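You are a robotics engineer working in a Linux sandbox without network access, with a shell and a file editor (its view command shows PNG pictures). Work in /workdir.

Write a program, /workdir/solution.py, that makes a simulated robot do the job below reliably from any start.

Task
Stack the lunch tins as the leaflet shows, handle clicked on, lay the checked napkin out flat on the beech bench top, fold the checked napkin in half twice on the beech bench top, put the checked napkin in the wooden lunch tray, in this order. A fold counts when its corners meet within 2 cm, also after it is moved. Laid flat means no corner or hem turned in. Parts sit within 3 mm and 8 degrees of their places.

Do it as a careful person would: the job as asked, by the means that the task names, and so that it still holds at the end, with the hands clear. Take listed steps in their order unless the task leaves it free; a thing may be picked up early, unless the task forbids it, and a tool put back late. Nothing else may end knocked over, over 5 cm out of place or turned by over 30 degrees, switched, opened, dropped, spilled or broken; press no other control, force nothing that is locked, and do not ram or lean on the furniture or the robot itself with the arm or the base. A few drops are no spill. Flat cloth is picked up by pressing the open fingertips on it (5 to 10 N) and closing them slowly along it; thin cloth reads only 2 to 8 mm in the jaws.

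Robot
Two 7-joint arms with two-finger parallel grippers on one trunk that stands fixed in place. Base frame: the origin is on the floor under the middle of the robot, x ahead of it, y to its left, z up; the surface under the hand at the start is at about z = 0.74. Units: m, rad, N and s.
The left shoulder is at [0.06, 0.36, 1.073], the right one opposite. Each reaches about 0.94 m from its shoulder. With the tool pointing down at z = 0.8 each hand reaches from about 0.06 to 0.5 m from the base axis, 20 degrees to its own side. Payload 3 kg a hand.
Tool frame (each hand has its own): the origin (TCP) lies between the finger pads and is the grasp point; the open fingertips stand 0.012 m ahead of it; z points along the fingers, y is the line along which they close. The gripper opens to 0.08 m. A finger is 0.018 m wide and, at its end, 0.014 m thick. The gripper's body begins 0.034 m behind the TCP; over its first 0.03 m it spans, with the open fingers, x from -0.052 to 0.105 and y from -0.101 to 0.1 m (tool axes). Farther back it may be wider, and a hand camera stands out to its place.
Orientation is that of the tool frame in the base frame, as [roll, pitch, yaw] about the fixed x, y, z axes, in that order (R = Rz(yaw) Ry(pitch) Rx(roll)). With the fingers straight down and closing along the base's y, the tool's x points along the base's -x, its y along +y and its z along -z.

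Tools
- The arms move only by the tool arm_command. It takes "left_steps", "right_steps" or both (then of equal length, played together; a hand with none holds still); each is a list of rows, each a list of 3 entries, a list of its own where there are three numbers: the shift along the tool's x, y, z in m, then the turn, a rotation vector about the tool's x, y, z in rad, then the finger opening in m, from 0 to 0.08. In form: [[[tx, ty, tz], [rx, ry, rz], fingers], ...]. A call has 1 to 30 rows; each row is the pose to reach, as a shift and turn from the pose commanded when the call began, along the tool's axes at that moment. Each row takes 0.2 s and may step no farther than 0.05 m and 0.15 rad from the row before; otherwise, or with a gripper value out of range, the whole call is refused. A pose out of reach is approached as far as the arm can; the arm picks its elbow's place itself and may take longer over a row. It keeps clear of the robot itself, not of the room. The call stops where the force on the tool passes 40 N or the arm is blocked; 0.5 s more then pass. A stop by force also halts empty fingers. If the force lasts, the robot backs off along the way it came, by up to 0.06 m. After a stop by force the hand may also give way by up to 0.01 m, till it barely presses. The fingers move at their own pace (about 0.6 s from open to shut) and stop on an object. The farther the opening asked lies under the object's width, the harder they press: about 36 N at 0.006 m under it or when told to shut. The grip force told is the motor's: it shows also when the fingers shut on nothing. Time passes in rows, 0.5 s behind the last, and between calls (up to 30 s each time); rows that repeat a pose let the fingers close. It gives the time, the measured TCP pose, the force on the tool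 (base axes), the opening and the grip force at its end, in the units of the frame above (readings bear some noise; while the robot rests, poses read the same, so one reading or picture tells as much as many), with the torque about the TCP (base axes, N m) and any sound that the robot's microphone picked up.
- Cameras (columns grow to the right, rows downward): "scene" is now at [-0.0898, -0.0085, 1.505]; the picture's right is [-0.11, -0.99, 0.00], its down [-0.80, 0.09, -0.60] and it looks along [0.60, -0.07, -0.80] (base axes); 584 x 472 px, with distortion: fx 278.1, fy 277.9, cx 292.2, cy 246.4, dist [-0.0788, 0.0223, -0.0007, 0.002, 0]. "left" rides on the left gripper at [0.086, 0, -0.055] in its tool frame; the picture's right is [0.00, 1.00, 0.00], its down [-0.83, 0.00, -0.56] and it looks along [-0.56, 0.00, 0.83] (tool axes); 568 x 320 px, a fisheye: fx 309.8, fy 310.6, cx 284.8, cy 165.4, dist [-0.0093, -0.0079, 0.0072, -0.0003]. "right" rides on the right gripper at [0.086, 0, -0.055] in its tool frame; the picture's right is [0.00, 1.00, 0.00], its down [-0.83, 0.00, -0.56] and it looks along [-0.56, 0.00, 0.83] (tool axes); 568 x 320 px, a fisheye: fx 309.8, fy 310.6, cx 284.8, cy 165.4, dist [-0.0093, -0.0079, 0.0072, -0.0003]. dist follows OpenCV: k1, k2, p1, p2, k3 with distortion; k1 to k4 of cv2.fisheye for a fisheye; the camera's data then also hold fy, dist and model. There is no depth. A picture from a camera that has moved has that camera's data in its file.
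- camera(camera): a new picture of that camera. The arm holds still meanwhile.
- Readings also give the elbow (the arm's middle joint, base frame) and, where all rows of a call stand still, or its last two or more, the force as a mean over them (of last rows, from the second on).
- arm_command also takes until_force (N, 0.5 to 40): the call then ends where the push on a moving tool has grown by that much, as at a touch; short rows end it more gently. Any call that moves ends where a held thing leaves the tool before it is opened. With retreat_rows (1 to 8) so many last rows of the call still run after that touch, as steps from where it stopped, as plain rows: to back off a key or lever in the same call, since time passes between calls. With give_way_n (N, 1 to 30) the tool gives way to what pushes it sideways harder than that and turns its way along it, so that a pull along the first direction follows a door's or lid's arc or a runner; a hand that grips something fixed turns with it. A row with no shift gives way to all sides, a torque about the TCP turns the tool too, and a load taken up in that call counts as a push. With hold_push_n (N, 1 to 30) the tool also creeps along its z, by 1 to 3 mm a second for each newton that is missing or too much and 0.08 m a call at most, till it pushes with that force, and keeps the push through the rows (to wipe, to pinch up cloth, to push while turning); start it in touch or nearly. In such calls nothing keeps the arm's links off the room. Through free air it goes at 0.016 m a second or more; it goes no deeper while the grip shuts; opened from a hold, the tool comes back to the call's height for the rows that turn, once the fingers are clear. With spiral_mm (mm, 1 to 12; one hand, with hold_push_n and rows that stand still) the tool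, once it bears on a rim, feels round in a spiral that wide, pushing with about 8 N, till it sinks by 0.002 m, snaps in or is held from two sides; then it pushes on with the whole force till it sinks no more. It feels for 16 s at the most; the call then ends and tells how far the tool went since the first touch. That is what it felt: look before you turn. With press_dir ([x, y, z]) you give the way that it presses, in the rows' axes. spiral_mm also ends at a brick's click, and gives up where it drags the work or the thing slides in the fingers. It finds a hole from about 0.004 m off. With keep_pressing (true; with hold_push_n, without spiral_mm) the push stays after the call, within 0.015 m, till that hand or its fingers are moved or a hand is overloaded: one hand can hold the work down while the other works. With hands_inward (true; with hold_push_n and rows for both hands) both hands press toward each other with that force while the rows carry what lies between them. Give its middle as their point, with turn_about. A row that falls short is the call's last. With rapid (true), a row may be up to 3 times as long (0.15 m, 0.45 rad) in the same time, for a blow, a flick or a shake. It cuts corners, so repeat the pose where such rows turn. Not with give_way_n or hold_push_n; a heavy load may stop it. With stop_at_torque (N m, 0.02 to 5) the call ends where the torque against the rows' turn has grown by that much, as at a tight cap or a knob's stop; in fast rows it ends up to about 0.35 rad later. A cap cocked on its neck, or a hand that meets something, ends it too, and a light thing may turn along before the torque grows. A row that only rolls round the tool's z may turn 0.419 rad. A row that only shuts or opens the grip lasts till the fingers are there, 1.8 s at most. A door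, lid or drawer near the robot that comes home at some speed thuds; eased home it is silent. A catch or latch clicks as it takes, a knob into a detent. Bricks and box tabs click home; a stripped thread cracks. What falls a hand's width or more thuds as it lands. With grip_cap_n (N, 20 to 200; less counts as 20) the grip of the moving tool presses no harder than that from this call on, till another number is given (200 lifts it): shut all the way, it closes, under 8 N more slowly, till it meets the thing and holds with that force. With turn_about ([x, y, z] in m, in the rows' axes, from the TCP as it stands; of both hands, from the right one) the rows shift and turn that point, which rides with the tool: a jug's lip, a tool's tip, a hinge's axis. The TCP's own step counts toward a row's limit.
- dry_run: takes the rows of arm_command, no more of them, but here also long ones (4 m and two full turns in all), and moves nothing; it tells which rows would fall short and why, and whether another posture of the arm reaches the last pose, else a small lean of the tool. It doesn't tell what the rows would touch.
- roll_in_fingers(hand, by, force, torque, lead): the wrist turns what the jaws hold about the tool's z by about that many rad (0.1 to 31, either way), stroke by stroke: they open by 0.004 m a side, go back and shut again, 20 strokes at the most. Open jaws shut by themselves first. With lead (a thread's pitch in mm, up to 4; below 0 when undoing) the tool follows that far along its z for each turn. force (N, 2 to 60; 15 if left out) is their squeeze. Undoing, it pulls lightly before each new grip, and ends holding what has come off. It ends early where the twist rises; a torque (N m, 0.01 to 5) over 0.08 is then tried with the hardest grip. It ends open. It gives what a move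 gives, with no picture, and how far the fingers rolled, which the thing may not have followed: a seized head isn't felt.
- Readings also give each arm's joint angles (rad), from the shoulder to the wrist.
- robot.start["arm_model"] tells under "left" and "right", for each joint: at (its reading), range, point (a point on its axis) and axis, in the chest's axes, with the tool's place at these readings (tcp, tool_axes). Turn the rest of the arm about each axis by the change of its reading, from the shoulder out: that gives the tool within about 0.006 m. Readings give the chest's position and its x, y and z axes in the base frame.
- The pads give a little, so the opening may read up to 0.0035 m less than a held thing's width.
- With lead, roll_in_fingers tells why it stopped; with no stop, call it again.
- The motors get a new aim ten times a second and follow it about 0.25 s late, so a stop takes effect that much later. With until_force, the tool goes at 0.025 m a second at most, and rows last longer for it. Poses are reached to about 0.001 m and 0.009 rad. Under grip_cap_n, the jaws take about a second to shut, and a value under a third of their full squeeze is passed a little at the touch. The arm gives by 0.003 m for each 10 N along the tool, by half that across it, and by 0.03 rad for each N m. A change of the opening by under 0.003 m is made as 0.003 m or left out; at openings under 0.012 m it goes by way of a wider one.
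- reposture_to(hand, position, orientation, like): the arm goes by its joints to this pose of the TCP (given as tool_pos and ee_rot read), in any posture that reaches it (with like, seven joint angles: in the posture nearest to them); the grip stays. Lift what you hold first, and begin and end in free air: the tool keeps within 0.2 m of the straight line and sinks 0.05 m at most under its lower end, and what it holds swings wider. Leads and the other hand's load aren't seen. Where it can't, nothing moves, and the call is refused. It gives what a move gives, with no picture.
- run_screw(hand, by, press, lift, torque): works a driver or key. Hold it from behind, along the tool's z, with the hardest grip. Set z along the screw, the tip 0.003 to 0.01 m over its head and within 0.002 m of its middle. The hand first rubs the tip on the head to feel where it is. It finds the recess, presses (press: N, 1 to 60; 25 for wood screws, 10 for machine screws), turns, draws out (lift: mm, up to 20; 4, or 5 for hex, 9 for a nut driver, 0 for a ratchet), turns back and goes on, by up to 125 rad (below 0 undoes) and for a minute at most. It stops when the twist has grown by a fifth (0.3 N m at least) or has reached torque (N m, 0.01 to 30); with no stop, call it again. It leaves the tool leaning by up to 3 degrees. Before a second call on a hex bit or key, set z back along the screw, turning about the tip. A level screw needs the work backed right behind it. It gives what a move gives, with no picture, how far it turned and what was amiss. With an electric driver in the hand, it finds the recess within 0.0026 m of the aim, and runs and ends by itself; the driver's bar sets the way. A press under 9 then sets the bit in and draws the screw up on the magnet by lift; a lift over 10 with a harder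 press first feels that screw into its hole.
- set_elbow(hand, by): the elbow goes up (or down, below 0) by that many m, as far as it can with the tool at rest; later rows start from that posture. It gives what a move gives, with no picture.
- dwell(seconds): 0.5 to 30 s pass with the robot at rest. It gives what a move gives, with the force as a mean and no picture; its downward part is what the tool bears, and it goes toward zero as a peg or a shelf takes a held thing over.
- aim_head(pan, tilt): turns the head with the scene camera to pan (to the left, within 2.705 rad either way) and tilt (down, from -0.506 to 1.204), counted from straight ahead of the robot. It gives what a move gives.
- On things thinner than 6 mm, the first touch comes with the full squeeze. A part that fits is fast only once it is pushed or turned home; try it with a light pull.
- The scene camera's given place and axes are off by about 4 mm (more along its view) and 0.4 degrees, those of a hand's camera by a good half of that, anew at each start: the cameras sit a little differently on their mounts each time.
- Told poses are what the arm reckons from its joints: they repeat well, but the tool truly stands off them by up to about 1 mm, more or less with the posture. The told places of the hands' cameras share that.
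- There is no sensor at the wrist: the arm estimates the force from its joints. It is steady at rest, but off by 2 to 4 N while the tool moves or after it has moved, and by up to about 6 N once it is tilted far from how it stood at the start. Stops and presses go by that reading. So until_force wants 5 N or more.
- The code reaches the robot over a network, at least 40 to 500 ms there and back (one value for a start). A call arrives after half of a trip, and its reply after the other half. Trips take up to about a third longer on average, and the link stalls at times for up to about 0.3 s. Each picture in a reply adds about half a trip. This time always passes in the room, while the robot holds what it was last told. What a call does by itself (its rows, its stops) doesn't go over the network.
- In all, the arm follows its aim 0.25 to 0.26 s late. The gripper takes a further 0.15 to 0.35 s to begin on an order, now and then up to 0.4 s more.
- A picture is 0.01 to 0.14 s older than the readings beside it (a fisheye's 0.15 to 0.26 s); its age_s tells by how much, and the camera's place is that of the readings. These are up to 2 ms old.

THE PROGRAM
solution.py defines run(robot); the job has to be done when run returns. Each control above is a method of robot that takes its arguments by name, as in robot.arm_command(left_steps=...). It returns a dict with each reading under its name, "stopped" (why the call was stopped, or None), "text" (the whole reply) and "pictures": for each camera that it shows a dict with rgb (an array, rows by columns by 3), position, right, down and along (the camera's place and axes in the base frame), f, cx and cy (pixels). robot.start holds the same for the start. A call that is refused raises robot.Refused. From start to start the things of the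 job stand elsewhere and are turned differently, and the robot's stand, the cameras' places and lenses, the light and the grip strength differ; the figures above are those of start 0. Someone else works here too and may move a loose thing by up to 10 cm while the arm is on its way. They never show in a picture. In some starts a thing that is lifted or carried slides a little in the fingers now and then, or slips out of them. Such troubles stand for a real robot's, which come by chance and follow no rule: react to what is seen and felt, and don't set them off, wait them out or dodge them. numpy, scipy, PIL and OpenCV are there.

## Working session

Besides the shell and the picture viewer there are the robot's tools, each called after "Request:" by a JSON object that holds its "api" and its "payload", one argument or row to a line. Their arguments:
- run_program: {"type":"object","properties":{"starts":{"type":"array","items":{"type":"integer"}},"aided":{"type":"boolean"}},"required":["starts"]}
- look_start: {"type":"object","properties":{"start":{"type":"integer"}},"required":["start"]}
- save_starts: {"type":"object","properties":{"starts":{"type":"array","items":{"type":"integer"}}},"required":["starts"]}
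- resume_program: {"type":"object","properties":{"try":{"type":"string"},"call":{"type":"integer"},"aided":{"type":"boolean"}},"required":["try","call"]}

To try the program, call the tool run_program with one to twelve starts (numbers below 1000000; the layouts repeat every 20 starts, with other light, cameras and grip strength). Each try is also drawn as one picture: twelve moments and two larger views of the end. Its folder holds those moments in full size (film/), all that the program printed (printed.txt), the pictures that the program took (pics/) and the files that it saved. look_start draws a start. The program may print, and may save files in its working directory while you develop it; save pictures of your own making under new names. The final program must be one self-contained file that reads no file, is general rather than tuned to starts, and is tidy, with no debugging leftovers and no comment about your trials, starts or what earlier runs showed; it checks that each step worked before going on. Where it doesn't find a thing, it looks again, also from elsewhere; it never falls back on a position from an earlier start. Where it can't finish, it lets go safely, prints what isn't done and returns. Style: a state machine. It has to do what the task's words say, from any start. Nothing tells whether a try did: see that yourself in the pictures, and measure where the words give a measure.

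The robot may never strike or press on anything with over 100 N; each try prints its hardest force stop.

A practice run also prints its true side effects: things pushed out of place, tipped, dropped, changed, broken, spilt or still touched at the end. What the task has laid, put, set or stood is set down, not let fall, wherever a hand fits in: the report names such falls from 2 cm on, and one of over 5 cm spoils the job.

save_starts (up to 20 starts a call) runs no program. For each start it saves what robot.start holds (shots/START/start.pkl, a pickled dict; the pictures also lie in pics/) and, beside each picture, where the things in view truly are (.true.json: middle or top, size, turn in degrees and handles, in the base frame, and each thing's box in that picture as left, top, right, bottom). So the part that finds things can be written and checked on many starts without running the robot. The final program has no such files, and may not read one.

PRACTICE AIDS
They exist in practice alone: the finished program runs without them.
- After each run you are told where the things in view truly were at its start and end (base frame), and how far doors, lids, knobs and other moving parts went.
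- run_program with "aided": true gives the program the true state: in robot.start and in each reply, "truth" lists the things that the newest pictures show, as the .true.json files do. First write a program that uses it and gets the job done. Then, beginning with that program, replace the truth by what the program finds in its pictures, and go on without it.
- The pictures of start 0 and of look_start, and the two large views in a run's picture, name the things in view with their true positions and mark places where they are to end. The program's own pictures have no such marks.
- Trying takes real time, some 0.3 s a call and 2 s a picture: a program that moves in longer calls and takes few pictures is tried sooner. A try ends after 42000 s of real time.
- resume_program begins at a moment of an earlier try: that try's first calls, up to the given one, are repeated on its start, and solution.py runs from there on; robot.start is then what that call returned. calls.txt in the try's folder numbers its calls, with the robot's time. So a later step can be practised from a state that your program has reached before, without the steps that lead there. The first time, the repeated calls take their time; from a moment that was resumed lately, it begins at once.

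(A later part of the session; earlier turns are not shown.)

```bash
cd /workdir/dev; cat p7_napkin.py
```

```text
# ---------------------------------------------------------------- handling the napkin

ONE_LAYER = 0.0012
TWO_LAYERS = 0.00235
CLOSE_PITCH = 0.2
CLOSE_SPAN = 0.143
HALF = NAPKIN / 2
GATHER = 0.033
PACKET_GATHER = 0.037
PACKET_ROLL = 0.0012
RIDGE_OPENING = 0.045
RIDGE_SPAN = NAPKIN - 0.056
HUMP_DRAG = 0.05


@dataclass(frozen=True)
class Lay:
    """A way to lay down cloth that hangs from both hands; side tells which way across their line they draw it."""
    middle: np.ndarray
    angle: float
    side: int
    span: float
    length: float
    pitch: float = 0.0
    extra: float = 0.11
    drop: float = 0.004
    floor: float = BENCH_Z
    twists: tuple = (0.0, 0.0)

    @property
    def way(self):
        return across(heading(self.angle)) * self.side

    @property
    def end(self):
        return self.middle + self.way * (self.length - GATHER) / 2

    def path(self):
        """How far behind its last place and how high the held edge is; the lower edge meets the bench at a shallow angle."""
        return ((self.length + self.extra, self.length + 0.01), (self.length - 0.025, self.length - 0.02),
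                (0.035, 0.022 + self.drop), (0, self.drop))

    def stations(self):
        """Poses of the hands from where the cloth hangs free to where it lies with its middle in place."""
        return [{hand: pose.within_reach(hand, min(0.08 + 2.5 * up, 2.5 * self.span, 0.6), heading(self.angle)) for hand, pose in pair(
            self.end - self.way * back, self.angle, self.span, self.floor + FINGERTIP + up, 0.0, self.pitch, self.twists).items()}
            for back, up in self.path()]

    def footprint(self, width):
        return rectangle(self.middle - self.way * self.extra / 3, self.angle, width, self.length + GATHER + self.extra / 1.5)

    def corners(self, width, way):
        """The left and right corner of the laid cloth's edge that faces a way."""
        return edge_toward(rectangle(self.middle, self.angle, width, self.length + GATHER)[::6], way)


def edge_toward(quad, way):
    """The left and right corner of a four-sided figure's edge that faces a way."""
    ends = sorted(np.argsort(quad @ way)[2:], key=lambda k: -quad[k, 1])
    return [Corner(quad[k], unit(unit(quad[k - 1] - quad[k]) + unit(quad[k - 3] - quad[k])), np.pi / 2, 0) for k in ends]


class Napkin:
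    """Lays the napkin out, folds it and puts it in the tray."""

    def __init__(self, arms, room):
        self.arms, self.room = arms, room
        board_edge = room.board.rim()[:, 1].min()
        self.site = vec(max(0.565, room.near + 0.24), min(board_edge - 0.25, room.right + 0.52))
        self.last_seen = self.site
        self.rest = Pose(vec(0.45, self.site[1] + 0.45, 1.1), -0.5)
        self.trail_start = vec(max(0.42, room.near + 0.11), self.site[1] + 0.17)
        self.trail_way = unit(self.site + (0.08, -0.33) - self.trail_start)
        self.quad = self.strip = self.packet = None
        self.berth = self.plan_berth()

    # ------------------------------------------------------------ looking

    def glance(self, hand, at, half, cell=0.0012):
        return Cloth(Plan(self.arms.look(hand), at, half, self.room.level(at) + 0.002, cell))

    def look(self, at=None, distance=0.58):
        """The whole napkin from above; if it is cut off or missing, from other places too."""
        places = [self.last_seen if at is None else at, self.site, self.room.tray.centre, self.site + (-0.15, 0.15),
                  self.site + (0.15, 0.0)]
        cloth = None
        for attempt in range(7):
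            place = places.pop(0)
            views = (viewpoint(vec(place + (0.04 * distance, 0), BENCH_Z), distance, 0.0, slant)
                     for slant in (0.1, 0.2, 0.0, 0.3, 0.4, -0.1, 0.5))
            view, _ = best(views, lambda pose: pose.reach("right"), 0.01)
            self.arms.travel({"right": view, "left": self.rest}, self.room, leeway=0.2)
            cloth = self.glance("right", place, 0.55 * distance, distance / 400)
            if cloth.area and (not cloth.cut.any() or attempt >= 2):
                self.last_seen = cloth.middle
                return cloth
            if cloth.area:
                places.insert(0, cloth.middle + (0.02 * attempt, 0))
            distance = min(distance * 1.25, 0.62)
            if not places:
                break
        raise Trouble("the napkin is not to be seen")

    def close_look(self, hand, corner):
        """A corner as the hand that hovers over it sees it, and the cloth round it."""
        cloth = self.glance(hand, corner.tip, 0.12, 0.0008)
        near = [k for k in cloth.corners if dist(k.tip, corner.tip) < 0.03]
        return min(near, key=lambda k: dist(k.tip, corner.tip), default=corner), cloth

    # ------------------------------------------------------------ taking and laying

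    def holds(self, hand, least=ONE_LAYER):
        return self.arms.pose[hand].opening == 0 and least < self.arms.width(hand) < 0.03

    def press(self, grips, inward=None, force=8):
        """Set the open fingertips on the cloth and shut them; with inward, in small steps while the inner finger stays put."""
        arms = self.arms
        arms.follow({hand: [grip.shifted(z=0.011), grip] for hand, grip in grips.items()}, ease=3)
        rows = {hand: [grip] * 5 + [grip.but(opening=0.0)] for hand, grip in grips.items()}
        if inward is not None:
            wide = next(iter(grips.values())).opening
            openings = self.openings(wide)
            rows = {hand: [grip] * 4 + [grip.but(opening=opening).shifted(*inward * (wide - max(before, 0.003)) / 2)
                                        for opening, before in zip(openings, (wide, *openings))] for hand, grip in grips.items()}
        arms.play(rows, hold_push_n=force, grip_cap_n=25)
        if max(arms.width(hand) for hand in grips) > 0.006:
            arms.play({hand: [arms.pose[hand].but(opening=0.0)] * 3 for hand in grips}, hold_push_n=force)

    def openings(self, wide):
        return vec(np.repeat(np.linspace(wide, 0.0125, 9)[1:], 2), np.zeros(6))

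    def hover(self, grips):
        """Bring the open hands just over their grips; gives these at the height where the fingertips touch."""
        grips = {hand: grip.at_height(self.room.level(grip.point[:2]) + FINGERTIP + 0.0015 + 0.009 * np.hypot(*grip.lean))
                 for hand, grip in grips.items()}
        self.arms.travel({hand: grip.shifted(z=0.085) for hand, grip in grips.items()}, self.room)
        self.arms.follow({hand: [grip.shifted(z=0.03)] for hand, grip in grips.items()})
        return grips

    def lift_off(self, hands):
        """Lift the shut hands a little; tells whether they all hold cloth."""
        arms = self.arms
        arms.play(arms.rows({hand: [arms.pose[hand].but(opening=0.0).shifted(z=z) for z in (0.015, 0.04)] for hand in hands}, 0.13))
        return all(self.holds(hand) for hand in hands)

    def pinch(self, grips, inward=None, force=8):
        """Take cloth off the bench and lift it a little; across a long edge, one hand shuts after the other."""
        grips = self.hover(grips)
        if inward is not None and len(grips) == 2 and self.span() > HALF:
            self.press({"right": grips["right"]}, inward, force)
            slack = unit(grips["left"].point - grips["right"].point)[:2] * 0.004
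            self.arms.play({"right": [self.arms.pose["right"].but(opening=0.0).shifted(*slack, 0.007)]})
            self.press({"left": grips["left"]}, inward, force)
        else:
            self.press(grips, inward, force)
        return self.lift_off(list(grips))

    def hem_grip(self, hand, spot, inward, yaw, gather=GATHER, thickness=0.0012):
        """A grip across an edge: one finger just outside it on the bench, the other on the cloth."""
        opening = gather + 0.011
        roll = -thickness / (opening + 0.009) * across(inward)
        return Pose(vec(spot + inward * (gather - opening / 2), self.room.level(spot) + FINGERTIP),
                    nearest_angle(yaw, -SIDE[hand] * 1.2, 2 * np.pi), opening, roll)

    def tip_grip(self, hand, corner, side, upper=False):
        """A grip across one hem of a corner and the way it closes; for the upper layer alone, a leaned one beside it."""
        hem = corner.hem(side)
        inward = -side * across(hem)
        grip = self.hem_grip(hand, corner.tip + hem * 0.016, inward, bearing(hem))
        if upper:
            return Pose(grip.point + vec(hem * 0.006 + inward * 0.023, 0), grip.yaw, 0.036).pitched(CLOSE_PITCH), None
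        return grip, inward

    def take_one_layer(self, hand, grip, inward):
        if self.pinch({hand: grip}, inward) and (inward is None or not self.holds(hand, TWO_LAYERS)):
            return True
        self.put_back([hand])
        return False

    def edge_grips(self, left, right, cloths=None):
        """Grips of both hands across the edge between two corners, the way they close, and the side the edge faces."""
        edge, length = unit(right.tip - left.tip), dist(right.tip, left.tip)
        side = np.sign(across(edge) @ (left.inward + right.inward))
        inward = across(edge) * side
        span, pitch, *fold = (length - 0.032, 0.0) if length > 0.25 else (CLOSE_SPAN, CLOSE_PITCH, PACKET_GATHER, PACKET_ROLL)
        grips = {}
        for hand, pose in pair((left.tip + right.tip) / 2, bearing(-edge), span, 0).items():
            spot = cloths[hand].edge_at(pose.point[:2], inward) if cloths else None
            grips[hand] = self.hem_grip(hand, pose.point[:2] if spot is None else spot, inward, pose.yaw, *fold).pitched(pitch)
        return grips, inward, side

    def take_edge(self, left, right, least=ONE_LAYER):
        """Both hands take an edge after a close look at its ends; gives the side it faces, or 0 if they missed."""
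        grips = self.edge_grips(left, right)[0]
        apart = 0.05 * (dist(left.tip, right.tip) < 0.25)
        self.arms.travel({hand: grip.shifted(*-apart * heading(grip.yaw), 0.12) for hand, grip in grips.items()}, self.room)
        corners, cloths = zip(self.close_look("left", left), self.close_look("right", right))
        grips, inward, side = self.edge_grips(*corners, dict(zip(HANDS, cloths)))
        if self.pinch(grips, inward) and all(self.holds(hand, least) for hand in HANDS):
            return side
        self.put_back(HANDS)
        return 0

    def corner_grip(self, hand, corner, depth, opening):
        spot = corner.tip + corner.inward * depth
        return Pose(vec(spot, self.room.level(spot) + FINGERTIP), easy_yaw(hand, bearing(corner.inward)), opening)

    def release(self, hands, outward=(0.0, 0.0)):
        """Open the hands, with the inner fingers staying put, and lift them."""
        arms = self.arms
        start = {hand: arms.pose[hand] for hand in hands}
        arms.play({hand: [pose.but(opening=0.034).shifted(*np.multiply(outward, by)) for by in (0, 0.008, 0.015)]
                   for hand, pose in start.items()})
        arms.follow({hand: [arms.pose[hand].shifted(z=z) for z in (0.03, 0.09)] for hand in hands}, leeway=0.2)

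    def put_back(self, hands):
        """Set down what was only just lifted."""
        self.arms.follow({hand: [self.arms.pose[hand].shifted(z=-0.025)] for hand in hands}, ease=2)
        self.release(hands)

    def let_go(self):
        """After trouble: lower what is still held onto the free bench and open the hands."""
        arms = self.arms
        arms.pose = {hand: arms.measured(hand) for hand in HANDS}
        holding = [hand for hand in HANDS if self.holds(hand)]
        for hand in HANDS:
            if hand not in holding:
                pose = arms.pose[hand].but(opening=0.04)
                aside = Pose(vec(0.45, self.site[1] + 0.45 * SIDE[hand], 1.1), -0.5 * SIDE[hand])
                arms.go(hand, pose, pose.at_height(max(pose.point[2], 1.0)), aside, leeway=1)
        if holding:
            shift = self.site - np.mean([arms.pose[hand].point[:2] for hand in holding], 0)
            high = {hand: arms.pose[hand].at_height(max(arms.pose[hand].point[2], 1.0)) for hand in holding}
            low = {hand: pose.shifted(*shift) for hand, pose in high.items()}
            arms.follow({hand: [high[hand], low[hand], low[hand].at_height(0.8)] for hand in holding}, leeway=1)
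            self.release(holding)
        self.last_seen = self.site

    def ease(self, lay):
        stations = lay.stations()
        between = [{hand: stations[1][hand].toward(stations[2][hand], share) for hand in HANDS} for share in (0.3, 0.6, 0.85)]
        return min(self.room.ease(poses) for poses in stations + between) + 0.005

    def plan_lay(self, wishes, width, leeway=0.3, step=0.02, then=lambda lay: 1):
        """The lay nearest to a wished one that suits both arms and what follows, with the cloth on the free bench."""
        def margin(lay):
            gap = self.room.floor_gap(lay.footprint(width))
            for test in (then, self.ease):
                gap = gap - 0.02 if gap < -0.02 else min(gap, test(lay))
            return gap

        changes = product(np.arange(-4, 5) * step, np.arange(-4, 5) * step, np.arange(-2, 3) * leeway / 2)
        changes = sorted(changes, key=lambda c: np.hypot(c[0], c[1]) + 0.15 * abs(c[2]))
        lay, ease = best((replace(wish, middle=wish.middle + (x, y), angle=wish.angle + twist)
                          for x, y, twist in changes for wish in wishes), margin)
        log('  plan', lay.middle, np.degrees(lay.angle), lay.side, ease)
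        return lay

    def hoist(self, lay):
        """Lift the cloth in both hands till it hangs, and bring it to where the lay begins."""
        arms = self.arms
        first = lay.stations()[0]
        left, right = (arms.pose[hand].point for hand in HANDS)
        middle, span = (left + right) / 2, dist(left, right)
        angle = nearest_angle(bearing(left - right), np.pi / 2, 2 * np.pi)
        twists = vec(arms.pose["left"].yaw + np.pi, arms.pose["right"].yaw) - angle
        goal = (first["left"].point + first["right"].point) / 2
        top = max(goal[2] + 0.03, middle[2])
        route = [{hand: arms.pose[hand].at_height(middle[2] + min(0.14, top - middle[2])) for hand in HANDS}]
        for share in (0.25, 0.5, 0.75, 0.97):
            z, line = min(top, route[0]["left"].point[2] + 0.5 * share), angle + (lay.angle - angle) * share
            poses = pair(middle[:2] + (goal - middle)[:2] * share, line, span + (lay.span - span) * share, z, 0.0, lay.pitch,
                         twists + (lay.twists - twists) * share)
            route.append({hand: pose.within_reach(hand, min(2.5 * span, 0.6), heading(line)) for hand, pose in poses.items()})
        self.draw(route + [first])

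    def draw(self, stations, **options):
        self.arms.follow({hand: [poses[hand] for poses in stations] for hand in HANDS}, leeway=0.03, **options)
        if not all(self.holds(hand) for hand in HANDS):
            raise Trouble("the napkin slipped")

    def lay(self, lay, hands=HANDS):
< truncated lines 285-330 >
...(0.25, 0.35), (0.46, 0.17), (0.53, 0.13))

    def leave_on_trail(self, twist):
        """Set the drawn-out napkin down; gives the corners at its trailing end."""
        self.arms.travel({"left": self.rest}, self.room, leeway=0.2)
        self.trail(twist, (0.42, 0.05))
        self.release(["right"])
        cloth = self.look(self.trail_start + self.trail_way * 0.25, 0.5)
        end = (cloth.outline @ self.trail_way).min()
        return sorted((k for k in cloth.corners if k.tip @ self.trail_way < end + 0.04), key=lambda k: -k.grade)

    def take_far_end(self, least):
        """The left hand takes the trailing corner if that is far enough from the right one; gives its twist, or None."""
        way, held = self.trail_way, self.arms.pose["right"]
        near = self.trail_start + way * 0.14
        view = viewpoint(vec(near, BENCH_Z), 0.34, bearing(way), 0.45).within_reach("left")
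        for attempt in range(3):
            self.arms.travel({"left": view}, self.room, leeway=0.1)
            cloth = self.glance("left", near, 0.24)
            if not len(cloth.outline):
                break
            tip = cloth.outline[np.argmin(cloth.outline @ way)]
            ends = [k for k in cloth.corners if (k.tip - tip) @ way < 0.025 and k.inward @ way > 0.5]
            end = max(ends, key=lambda k: k.grade, default=Corner(tip, way, np.pi / 2, 0))
            scoop = self.corner_grip("left", end, 0.03 + 0.003 * attempt, 0.065)
            grips = [(*self.tip_grip("left", end, side), side * np.pi / 4)
                     for side in cloth.sides(end) if end.grade > 0.5 and not attempt] + [(scoop, None, 0.0)]
            (grip, inward, twist), ease = best(grips, lambda entry: self.room.ease({"left": entry[0], "right": held}), 0)
            log('  span', dist(scoop.point, held.point), end.grade, twist)
            if dist(scoop.point, held.point) < least or ease < -0.01:
                break
            if self.pinch({"left": grip}, inward):
                return twist
            self.release(["left"])
        return None

    def take_diagonal(self, cloth):
        """Get opposite corners into the hands; gives the twists of both."""
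        corners = sorted(cloth.corners, key=lambda k: 1.5 * k.tip[1] - k.grade)
        for least in (0.355, 0.355, 0.345, 0.3):
            twist = self.take_first_corner(corners)
            self.draw_out(twist)
            left_twist = self.take_far_end(least)
            if left_twist is not None:
                return left_twist, twist
            corners = self.leave_on_trail(twist)
        raise Trouble("no opposite corners were caught")

    def take_apex(self, lay):
        """The left hand takes the upper point of the triangle; gives the side to which its hem faces."""
        near = lay.middle - lay.way * 0.1
        held = self.arms.pose["right"]
        view = viewpoint(vec(near, BENCH_Z), 0.3, bearing(held.point[:2] - near), 0.55).within_reach("left")
        for upper in (False, True, False, True):
            self.arms.travel({"left": view}, self.room, leeway=0.1)
            corners = self.glance("left", near, 0.2).corners
            if not corners:
                break
            apex = max(corners, key=lambda k: 0.05 * k.grade - k.tip @ lay.way)
            side = max((-1, 1), key=lambda s: apex.hem(s) @ (held.point[:2] - apex.tip))
            grip, inward = self.tip_grip("left", apex, side, upper)
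            grip, ease = best([grip, grip.pitched(0.1 if upper else CLOSE_PITCH)],
                              lambda g: self.room.ease({"left": g, "right": held}))
            if ease < -0.01:
                break
            if self.take_one_layer("left", grip, inward):
                return -side
        raise Trouble("no second corner was caught")

    def open_up(self, cloth):
        """From a heap by way of a triangle to two neighbouring corners."""
        twists = self.take_diagonal(cloth)
        span = min(self.span() + 0.01, 0.435)
        wish = Lay(self.site + (0.006, 0), np.radians(80), -1, span, 0.245, CLOSE_PITCH, 0.04, 0.031, twists=twists)
        lay = self.plan_lay([wish], span - 0.05, 0.1)
        self.lay(lay, ["left"])
        side = self.take_apex(lay)
        self.spread(side, 0.31, twists[1] - side * np.pi / 4 if twists[1] else 0.0)

    def lay_again(self, cloth):
        """Lay the napkin anew from its neatest hem; tells whether one was within reach."""
        def margin(ends):
            grips = self.edge_grips(*ends)[0]
            left, right = (grips[hand].point[:2] for hand in HANDS)
            return min(self.room.ease(grips), left[1] - right[1] + 0.1, self.room.floor_gap(np.array([left, right])) - 0.02)

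        for hem in cloth.hems():
            ends, ease = best((hem, hem[::-1]), margin, 1)
            if ease > -0.008:
                side = self.take_edge(*ends)
                if side:
                    self.spread(side, 0.316)
                return True
        return False

    def flatten(self):
        relays = 0
        for _ in range(9):
            cloth = self.look()
            match, lack = cloth.flatness()
            log('flat?', cloth.area / NAPKIN ** 2, match, lack, len(cloth.hems()))
            if match > 0.5 and lack < 0.014 + 0.0015 * relays and cloth.area > 0.95 * NAPKIN ** 2:
                return cloth
            if cloth.area > 0.62 * NAPKIN ** 2 and relays < 4 and self.lay_again(cloth):
                relays += 1
            else:
                relays = 0
                self.open_up(cloth)
        raise Trouble("the napkin does not lie flat")

    # ------------------------------------------------------------ folding

    def on_border(self, cloth, grips):
        """The grips moved, after a close look, onto the nearest border between the checks, and what the hands see."""
        along = unit(grips["left"].point - grips["right"].point)[:2]
        way = across(along)
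        self.arms.travel({hand: grip.shifted(*SIDE[hand] * along * 0.01, 0.1) for hand, grip in grips.items()}, self.room)
        spots = {hand: grip.point[:2] - SIDE[hand] * along * 0.025 for hand, grip in grips.items()}
        border = nearest_angle(0, np.angle(sum(np.exp(1j * cloth.phase(spot, way)) for spot in spots.values())))
        close = {hand: self.glance(hand, grips[hand].point[:2], 0.09, 0.0008) for hand in HANDS}
        beyond = {hand: nearest_angle(close[hand].phase(spots[hand], way) - border, 0, 2 * np.pi) for hand in HANDS}
        log('  border', [(round(nearest_angle(cloth.phase(spots[h], way) - border, 0, 2 * np.pi) / np.pi * CHECK * 1000), round(beyond[h] / np.pi * CHECK * 1000)) for h in HANDS])
        return {hand: grips[hand].shifted(*-way * CHECK * beyond[hand] / np.pi) for hand in HANDS}, close

    def fold_once(self, cloth):
        """Pinch a ridge along the middle, lift it so that the halves hang together, and lay them down."""
        def ridge(quad):
            depths = np.array([0.03, NAPKIN - 0.03]) / NAPKIN
            a, b = (cloth.halfway(*(quad[:2] + (quad[:1:-1] - quad[:2]) * depth)) for depth in depths)
            a, b = (crossing((a, unit(b - a)), fit_line(hem)) for hem in (quad[:2], quad[2:]))
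            return pair((a + b) / 2, nearest_angle(bearing(b - a), np.pi / 2), dist(a, b) - 0.05, BENCH_Z + FINGERTIP, RIDGE_OPENING)

        ridges = sorted((ridge(np.roll(cloth.quad(), k, 0)) for k in (0, 1)), key=lambda grips: -np.sin(grips["right"].yaw))
        self.strip = self.strip or self.plan_strip()
        if not self.pinch(self.on_border(cloth, best(ridges, self.room.ease, 0)[0])[0], force=10):
            self.put_back(HANDS)
            raise Trouble("the napkin's middle was not caught")
        self.lay(self.strip)
        return self.folded(NAPKIN, HALF)

    def folded(self, length, width):
        """The folded napkin from above; it has to be neat and of that size."""
        cloth = self.look(distance=0.22 + 0.75 * length)
        quad = cloth.quad()
        if quad is not None:
            if dist(quad[0], quad[1]) < dist(quad[1], quad[2]):
                quad = np.roll(quad, 1, 0)
            excess = np.linalg.norm(quad - np.roll(quad, -1, 0), axis=1) - (length, width, length, width)
            log('folded', np.int32(excess * 1000), cloth.area / (length * width))
            if abs(excess).max() < 0.022 and abs(cloth.area / (length * width) - 1) < 0.09:
                self.quad = quad
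                return cloth
        raise Trouble("the fold is not neat")

    @staticmethod
    def crosswise(hem, to_spine):
        """Grips across the once folded napkin, from a point of its open edge."""
        angle = nearest_angle(bearing(to_spine), np.pi / 2)
        return pair(hem + to_spine * (0.018 + CLOSE_SPAN / 2), angle, CLOSE_SPAN, BENCH_Z + FINGERTIP, RIDGE_OPENING, CLOSE_PITCH)

    def plan_strip(self):
        """Where to lay the once folded napkin, so that both hands can take it across its middle and drag it."""
        def crosswise_ease(lay):
            dragged = rectangle(lay.middle + lay.way * HUMP_DRAG, lay.angle, NAPKIN - 0.04, HALF)
            return min(self.room.floor_gap(dragged), *(
                self.room.ease(self.crosswise(lay.middle + lay.way * (drag - HALF / 2), lay.way)) for drag in (0, HUMP_DRAG)))

        wishes = [Lay(self.site, np.radians(angle), side, RIDGE_SPAN, 0.155) for angle in (140, 40) for side in (1, -1)]
        return self.plan_lay(wishes, NAPKIN, 0.26, then=crosswise_ease)

    def plan_packet(self):
        """Where to lay the twice folded napkin, so that it can be taken by its last fold with the tray alongside."""
        later = replace(self.room, tray=self.berth)

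        def beside_tray(lay):
            grips = self.edge_grips(*lay.corners(HALF, lay.way))[0]
            return min(self.berth.gap(rectangle(lay.middle, lay.angle, HALF, HALF)).min() - 0.005, later.ease(grips))

        wish = Lay(self.site + (-0.02, 0.08), np.pi / 2, 1, CLOSE_SPAN, 0.143, CLOSE_PITCH)
        return self.plan_lay([wish], HALF, 0.5, 0.025, beside_tray)

    def span(self):
        return dist(*(self.arms.pose[hand].point for hand in HANDS))

    def lay_packet(self, lay):
        """Lay down the twice folded napkin that hangs by its last fold."""
        self.lay(lay)
        self.part_hands()
        self.folded(HALF, HALF)

    def raise_hump(self, grips, hem_hand, to_spine):
        """Get both layers into the hand at the open edge, where a pinch alone would take the upper one only.

        That hand pushes up a small hump and hovers astride it. The other one pinches the fold and drags it away,
        which makes the hump grow in both layers till the jaws can shut on it.
        """
        arms = self.arms
        grips = self.hover(grips)
        arms.follow({hand: [grip.shifted(z=0.011), grip] for hand, grip in grips.items()}, ease=3)
        arms.play({hand: [grip] * 5 + [grip.but(opening=0.036)] * 8 if hand == hem_hand else [grip] * 8 + [grip.but(opening=0.0)] * 5
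                   for hand, grip in grips.items()}, hold_push_n=8, grip_cap_n=25)
        self.spy(hem_hand)
        z = arms.measured(hem_hand).point[2]
        raised = {hand: arms.pose[hand].at_height(z + (0.004 if hand == hem_hand else 0.01)) for hand in HANDS}
        astride = {**raised, hem_hand: raised[hem_hand].but(opening=0.05)}
        arms.follow({hand: [raised[hand]] * 2 + [astride[hand]] * 2 + [astride[hand].shifted(*to_spine * HUMP_DRAG)]
                     for hand in HANDS}, speed=0.05)
        self.spy(hem_hand)
        arms.play({hem_hand: [arms.pose[hem_hand].but(opening=0.0)]})
        log('  jaws', [round(arms.width(h) * 1000, 1) for h in HANDS], hem_hand)

    def spy(self, hand):
        self.arms.look(hand)

    def take_strip(self, cloth):
        """Both hands take the once folded napkin by a ridge across its middle."""
        spine, hem = sorted((self.quad[:2], self.quad[:1:-1]), key=lambda edge: -edge.mean(0) @ self.strip.way)
        to_spine = across(unit(spine[1] - spine[0]))
        to_spine *= np.sign(to_spine @ self.strip.way)
        middle = crossing((cloth.halfway(*(0.8 * spine + 0.2 * hem)), to_spine), fit_line(hem))
        grips, close = self.on_border(cloth, self.crosswise(middle, to_spine))
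        hem_hand = min(HANDS, key=lambda hand: grips[hand].point[:2] @ to_spine)
        middle = grips[hem_hand].point[:2] - to_spine * 0.018
        edges = [close[hem_hand].edge_at(middle + across(to_spine) * aside, to_spine) for aside in (-0.03, 0, 0.03)]
        depth = np.mean([(edge - middle) @ to_spine for edge in edges if edge is not None] or [0.0])
        log('  hem', hem_hand, round(depth * 1000))
        self.raise_hump({hand: grip.shifted(*to_spine * depth) for hand, grip in grips.items()}, hem_hand, to_spine)
        lifted = self.lift_off(HANDS)
        self.spy(hem_hand)
        if not lifted:
            self.put_back(HANDS)
            raise Trouble("the napkin's middle was not caught")

    def fold_twice(self, cloth):
        """The same as the first fold, across the middle of the strip."""
        self.packet = self.packet or self.plan_packet()
        self.take_strip(cloth)
        self.lay_packet(self.packet)

    def part_hands(self):
        apart = unit(self.arms.pose["left"].point - self.arms.pose["right"].point)[:2] * 0.04
        raised = {hand: self.arms.pose[hand].shifted(z=0.1) for hand in HANDS}
        self.arms.follow({hand: [pose, pose.shifted(*SIDE[hand] * apart, 0.02)] for hand, pose in raised.items()}, leeway=0.2)

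    # ------------------------------------------------------------ into the tray

    @staticmethod
    def tray_lay(tray):
        """A lay that draws the napkin's lower end in over the rim."""
        return Lay(tray.centre, tray.yaw + np.pi / 2, 1, CLOSE_SPAN, 0.145, CLOSE_PITCH, 0.1, floor=TRAY_FLOOR + 0.002)

    def plan_berth(self):
        """The place farthest to the right where both hands reach into the tray."""
        def margin(tray):
            gap = self.room.floor_gap(tray.rim(), tray=False) + 0.012
            return gap - 0.02 if gap < 0 else min(gap, self.ease(self.tray_lay(tray)))

        places = product(np.arange(-0.41, -0.2, 0.015), np.arange(0.405, 0.57, 0.015), (0.0, 0.2, 0.35))
        berth, ease = best((Square(vec(x, y), yaw, TRAY_HALF) for y, x, yaw in places), margin, 0.01)
        log('  berth', berth.centre, berth.yaw, ease)
        return berth

    def put_in_tray(self):
        self.last_seen = self.quad.mean(0)
        for _ in range(3):
            self.folded(HALF, HALF)
            if self.take_edge(*edge_toward(self.quad, self.packet.way), TWO_LAYERS):
                return self.lay_packet(self.tray_lay(self.room.tray))
            self.part_hands()
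        raise Trouble("the folded napkin was not caught")

    def check_in_tray(self):
        self.last_seen = self.room.tray.centre
        self.folded(HALF, HALF)
        if self.room.tray.gap(self.quad).max() > 0:
            raise Trouble("the napkin is not inside the tray")
```

```bash
cd /workdir/dev; sed -n 280,335p p7_napkin.py; cat p9_job.py p8_tray.py
```

```text
        self.arms.follow({hand: [poses[hand] for poses in stations] for hand in HANDS}, leeway=0.03, **options)
        if not all(self.holds(hand) for hand in HANDS):
            raise Trouble("the napkin slipped")

    def lay(self, lay, hands=HANDS):
        """Let the cloth hang, draw it down onto its place, and open the hands."""
        self.hoist(lay)
        self.draw(lay.stations()[1:], ease=3)
        self.release(hands, lay.way)
        self.last_seen = lay.middle

    def spread(self, side, span, twist=0.0):
        """Lay the napkin out from the two neighbouring corners in the hands."""
        angle = np.pi / 2 + np.clip(-0.1 - self.site[1], 0, 0.2)
        self.lay(self.plan_lay([Lay(self.site, angle, side, span, 0.325, extra=0.08, drop=0.014, twists=(0, twist))], NAPKIN))

    # ------------------------------------------------------------ laying it flat

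    def suits(self, hand, grip):
        return self.room.ease({hand: grip}) > -0.01 and grip.point[0] > self.room.near + 0.03

    def take_first_corner(self, corners):
        """The right hand takes one of these corners, or else any part; gives how its yaw differs from the corner's middle line."""
        corners = [k for k in corners if self.suits("right", self.corner_grip("right", k, 0.02, 0.05))]
        for corner, upper in product(corners[:2], (False, True)):
            self.arms.travel({"right": self.corner_grip("right", corner, 0.0, OPEN).shifted(z=0.15)}, self.room)
            corner, close = self.close_look("right", corner)
            grips = [(*self.tip_grip("right", corner, side, upper), side * np.pi / 4)
                     for side in close.sides(corner) if corner.grade > 0.3]
            grips.append((self.corner_grip("right", corner, 0.03, 0.055).pitched(CLOSE_PITCH * upper), None, 0.0))
            grip, inward, twist = next((entry for entry in grips if self.suits("right", entry[0])), (None,) * 3)
            if grip and self.take_one_layer("right", grip, inward):
                return twist
        for yaw in (0.0, 0.8, 1.6):
            grip = Pose(vec(self.look().middle, BENCH_Z + FINGERTIP), yaw, 0.05).pitched(CLOSE_PITCH)
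            if self.suits("right", grip) and self.take_one_layer("right", grip, None):
                return 0.0
        raise Trouble("the napkin was not caught")

    def trail(self, twist, *steps):
        """The right hand carries the hanging napkin through places along and above the trail."""
        path = [Pose(vec(self.trail_start + self.trail_way * along, BENCH_Z + up), bearing(-self.trail_way) + twist, 0.0)
                for along, up in steps]
        self.arms.go("right", *(pose.within_reach("right") for pose in path), leeway=0.05)
        if not self.holds("right"):
            raise Trouble("the napkin slipped")

    def draw_out(self, twist):
        """Let the napkin hang from the right hand and draw it along the bench, so that its far corner comes last."""
        self.arms.go("right", self.arms.pose["right"].shifted(z=0.12), leeway=0.05)
        self.trail(twist, (0.08, 0.45), (0.0, 0.51), (0.07, 0.41), (0.25, 0.35), (0.46, 0.17), (0.53, 0.13))

    def leave_on_trail(self, twist):
        """Set the drawn-out napkin down; gives the corners at its trailing end."""
        self.arms.travel({"left": self.rest}, self.room, leeway=0.2)
        self.trail(twist, (0.42, 0.05))


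# ---------------------------------------------------------------- the job

class Job:
    """The state machine: each state is a method that does one step, checks it, and names the next state."""

    TRIES = {"look_round": 4, "stack_tins": 24, "flatten": 12}
    CLOTH_STEPS = "flatten", "fold_once", "fold_twice", "fill_tray", "check"
    TASKS = ("the tins are not stacked with the handle clicked on", "the napkin is not laid out flat",
             "the napkin is not folded twice", "the napkin is not in the tray", "the tray is not back in its place")

    def __init__(self, robot):
        self.robot, self.arms = robot, Arms(robot)
        self.room = self.tins = self.tray = self.napkin = self.cloth = None
        self.visits = {}
        self.done = 0

    def look_round(self):
        self.robot.aim_head(pan=(0.0, -0.15, 0.15, 0.0)[self.visits["look_round"] - 1], tilt=0.9)
        step_aside(self.arms)
        self.room = find_room(self.arms.look("scene"))
        if not self.room:
            return "look_round"
        self.tins, self.tray = Tins(self.arms, self.room), Tray(self.arms, self.room)
        return "stack_tins"

    def stack_tins(self):
        self.tins.survey()
        if PARTS[self.tins.top] is not GRIP:
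            self.tins.add()
            return "stack_tins"
        self.done = 1
        self.napkin = Napkin(self.arms, self.room)
        return "park_tray"

    def park_tray(self):
        self.arms.travel({"left": self.napkin.rest}, self.room, leeway=0.2)
        self.tray.locate()
        if self.tray.home is None or not self.tray.stands_at(self.tray.parking):
            self.tray.slide(self.tray.parking)
        return "flatten"

    def flatten(self):
        self.done = 1
        self.cloth = self.napkin.flatten()
        self.done = 2
        return "fold_once"

    def fold_once(self):
        self.cloth = self.napkin.fold_once(self.cloth)
        return "fold_twice"

    def fold_twice(self):
        self.napkin.fold_twice(self.cloth)
        self.done = 3
        return "fetch_tray"

    def fetch_tray(self):
        self.tray.slide(self.napkin.berth)
        return "fill_tray"

    def fill_tray(self):
        self.napkin.put_in_tray()
        self.done = 4
        return "return_tray"

    def return_tray(self):
        self.tray.slide(self.tray.home)
        self.tray.locate()
        return "check" if self.tray.stands_at(self.tray.home) else "return_tray"

    def check(self):
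        self.napkin.check_in_tray()
        self.done = 5
        return "finish"

    def recover(self, state):
        """Free the hands after a step that did not work."""
        if state == "stack_tins" and self.tins.carrying:
            self.tins.set_down()
        if state in self.CLOTH_STEPS:
            self.napkin.let_go()

    def finish(self):
        if self.tray and self.tray.home and not self.tray.stands_at(self.tray.home):
            step_aside(self.arms)
            self.tray.slide(self.tray.home)
        step_aside(self.arms)

    def attempt(self, action, *arguments):
        """Do something again till nothing stops it, three times at the most."""
        for _ in range(3):
            with suppress(Trouble, self.robot.Refused):
                return action(*arguments)

    def run(self):
        state = "look_round"
        while state != "finish":
            self.visits[state] = self.visits.get(state, 0) + 1
            if self.visits[state] > self.TRIES.get(state, 14):
                break
            try:
                log('##', state, self.arms.reading["t"])
                state = getattr(self, state)()
            except (Trouble, self.robot.Refused) as trouble:
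                print(f"{state}: {str(trouble)[:70]}")
                log('TROUBLE', str(trouble)[:100], [l[:150] for l in self.arms.reading['text'].split('\n') if 'reach' in l])
                self.attempt(self.recover, state)
                if state in self.CLOTH_STEPS:
                    state = "park_tray"
        self.attempt(self.finish)
        print("done" if self.done == len(self.TASKS) else "not done: " + "; ".join(self.TASKS[self.done:]))


def run(robot):
    Job(robot).run()


# ---------------------------------------------------------------- moving the tray

ASIDE = {hand: Pose(vec(0.45, 0.5 * SIDE[hand], 1.15), -0.5 * SIDE[hand]) for hand in HANDS}


def step_aside(arms):
    """Both hands up and out of the head's view."""
    arms.follow({hand: [arms.pose[hand].at_height(max(arms.pose[hand].point[2], 1.0)), ASIDE[hand]] for hand in HANDS}, leeway=1)


class Tray:
    """Slides the tray over the bench with the right hand on its far wall."""

    def __init__(self, arms, room):
        self.arms, self.room = arms, room
        self.home = None
        self.parking = Square(vec(room.near + 0.185, room.right + 0.14), 0.0, TRAY_HALF)

    def locate(self):
        room = self.room
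        for distance in (0.4, 0.48, 0.4):
            view = viewpoint(vec(room.tray.centre + (0.015, 0), BENCH_Z), distance, 0.0, 0.13).within_reach("right")
            self.arms.travel({"right": view}, room, leeway=0.2)
            tray = find_tray(self.arms.look("right"), room.tray.centre, 0.13)
            if tray:
                room.tray = tray
                return
            step_aside(self.arms)
            room.tray = (find_room(self.arms.look("scene")) or room).tray
        raise Trouble("the tray is not to be seen")

    @staticmethod
    def grip(tray, opening, up=0.0):
        return Pose(vec(tray.centre + heading(tray.yaw) * 0.1225, TRAY_TOP + 0.002 + up), tray.yaw + np.pi / 2, opening)

    def take(self):
        arms = self.arms
        for _ in range(3):
            self.locate()
            tray = self.room.tray
            arms.travel({"right": self.grip(tray, 0.03, 0.08)}, self.room)
            arms.go("right", self.grip(tray, 0.03, 0.018))
            if not arms.play(arms.rows({"right": [self.grip(tray, 0.03)]}, 0.05), until_force=9):
                arms.play({"right": [self.grip(tray, 0.0)]}, grip_cap_n=40)
                if 0.0025 < arms.width("right") < 0.012:
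                    self.home = self.home or tray
                    return
            self.let_go()
        raise Trouble("the tray was not caught")

    def let_go(self):
        pose = self.arms.measured("right").but(opening=0.02)
        self.arms.go("right", pose, pose, pose, pose.shifted(z=0.08), leeway=1)

    def slide(self, goal):
        """Along the bench's near side, round the things farther back."""
        self.take()
        start = self.room.tray
        nearer, farther = sorted((start, goal), key=lambda tray: tray.centre[0])
        corner = replace(farther, centre=vec(nearer.centre[0], farther.centre[1]))
        try:
            self.arms.go("right", self.grip(corner, 0.0), self.grip(goal, 0.0), speed=0.15)
            if self.arms.width("right") < 0.0025:
                raise Trouble("the tray slipped")
            self.room.tray = goal
        finally:
            self.let_go()

    def stands_at(self, place):
        tray = self.room.tray
        return dist(tray.centre, place.centre) < 0.025 and abs(nearest_angle(tray.yaw - place.yaw, 0, np.pi / 2)) < 0.15
```

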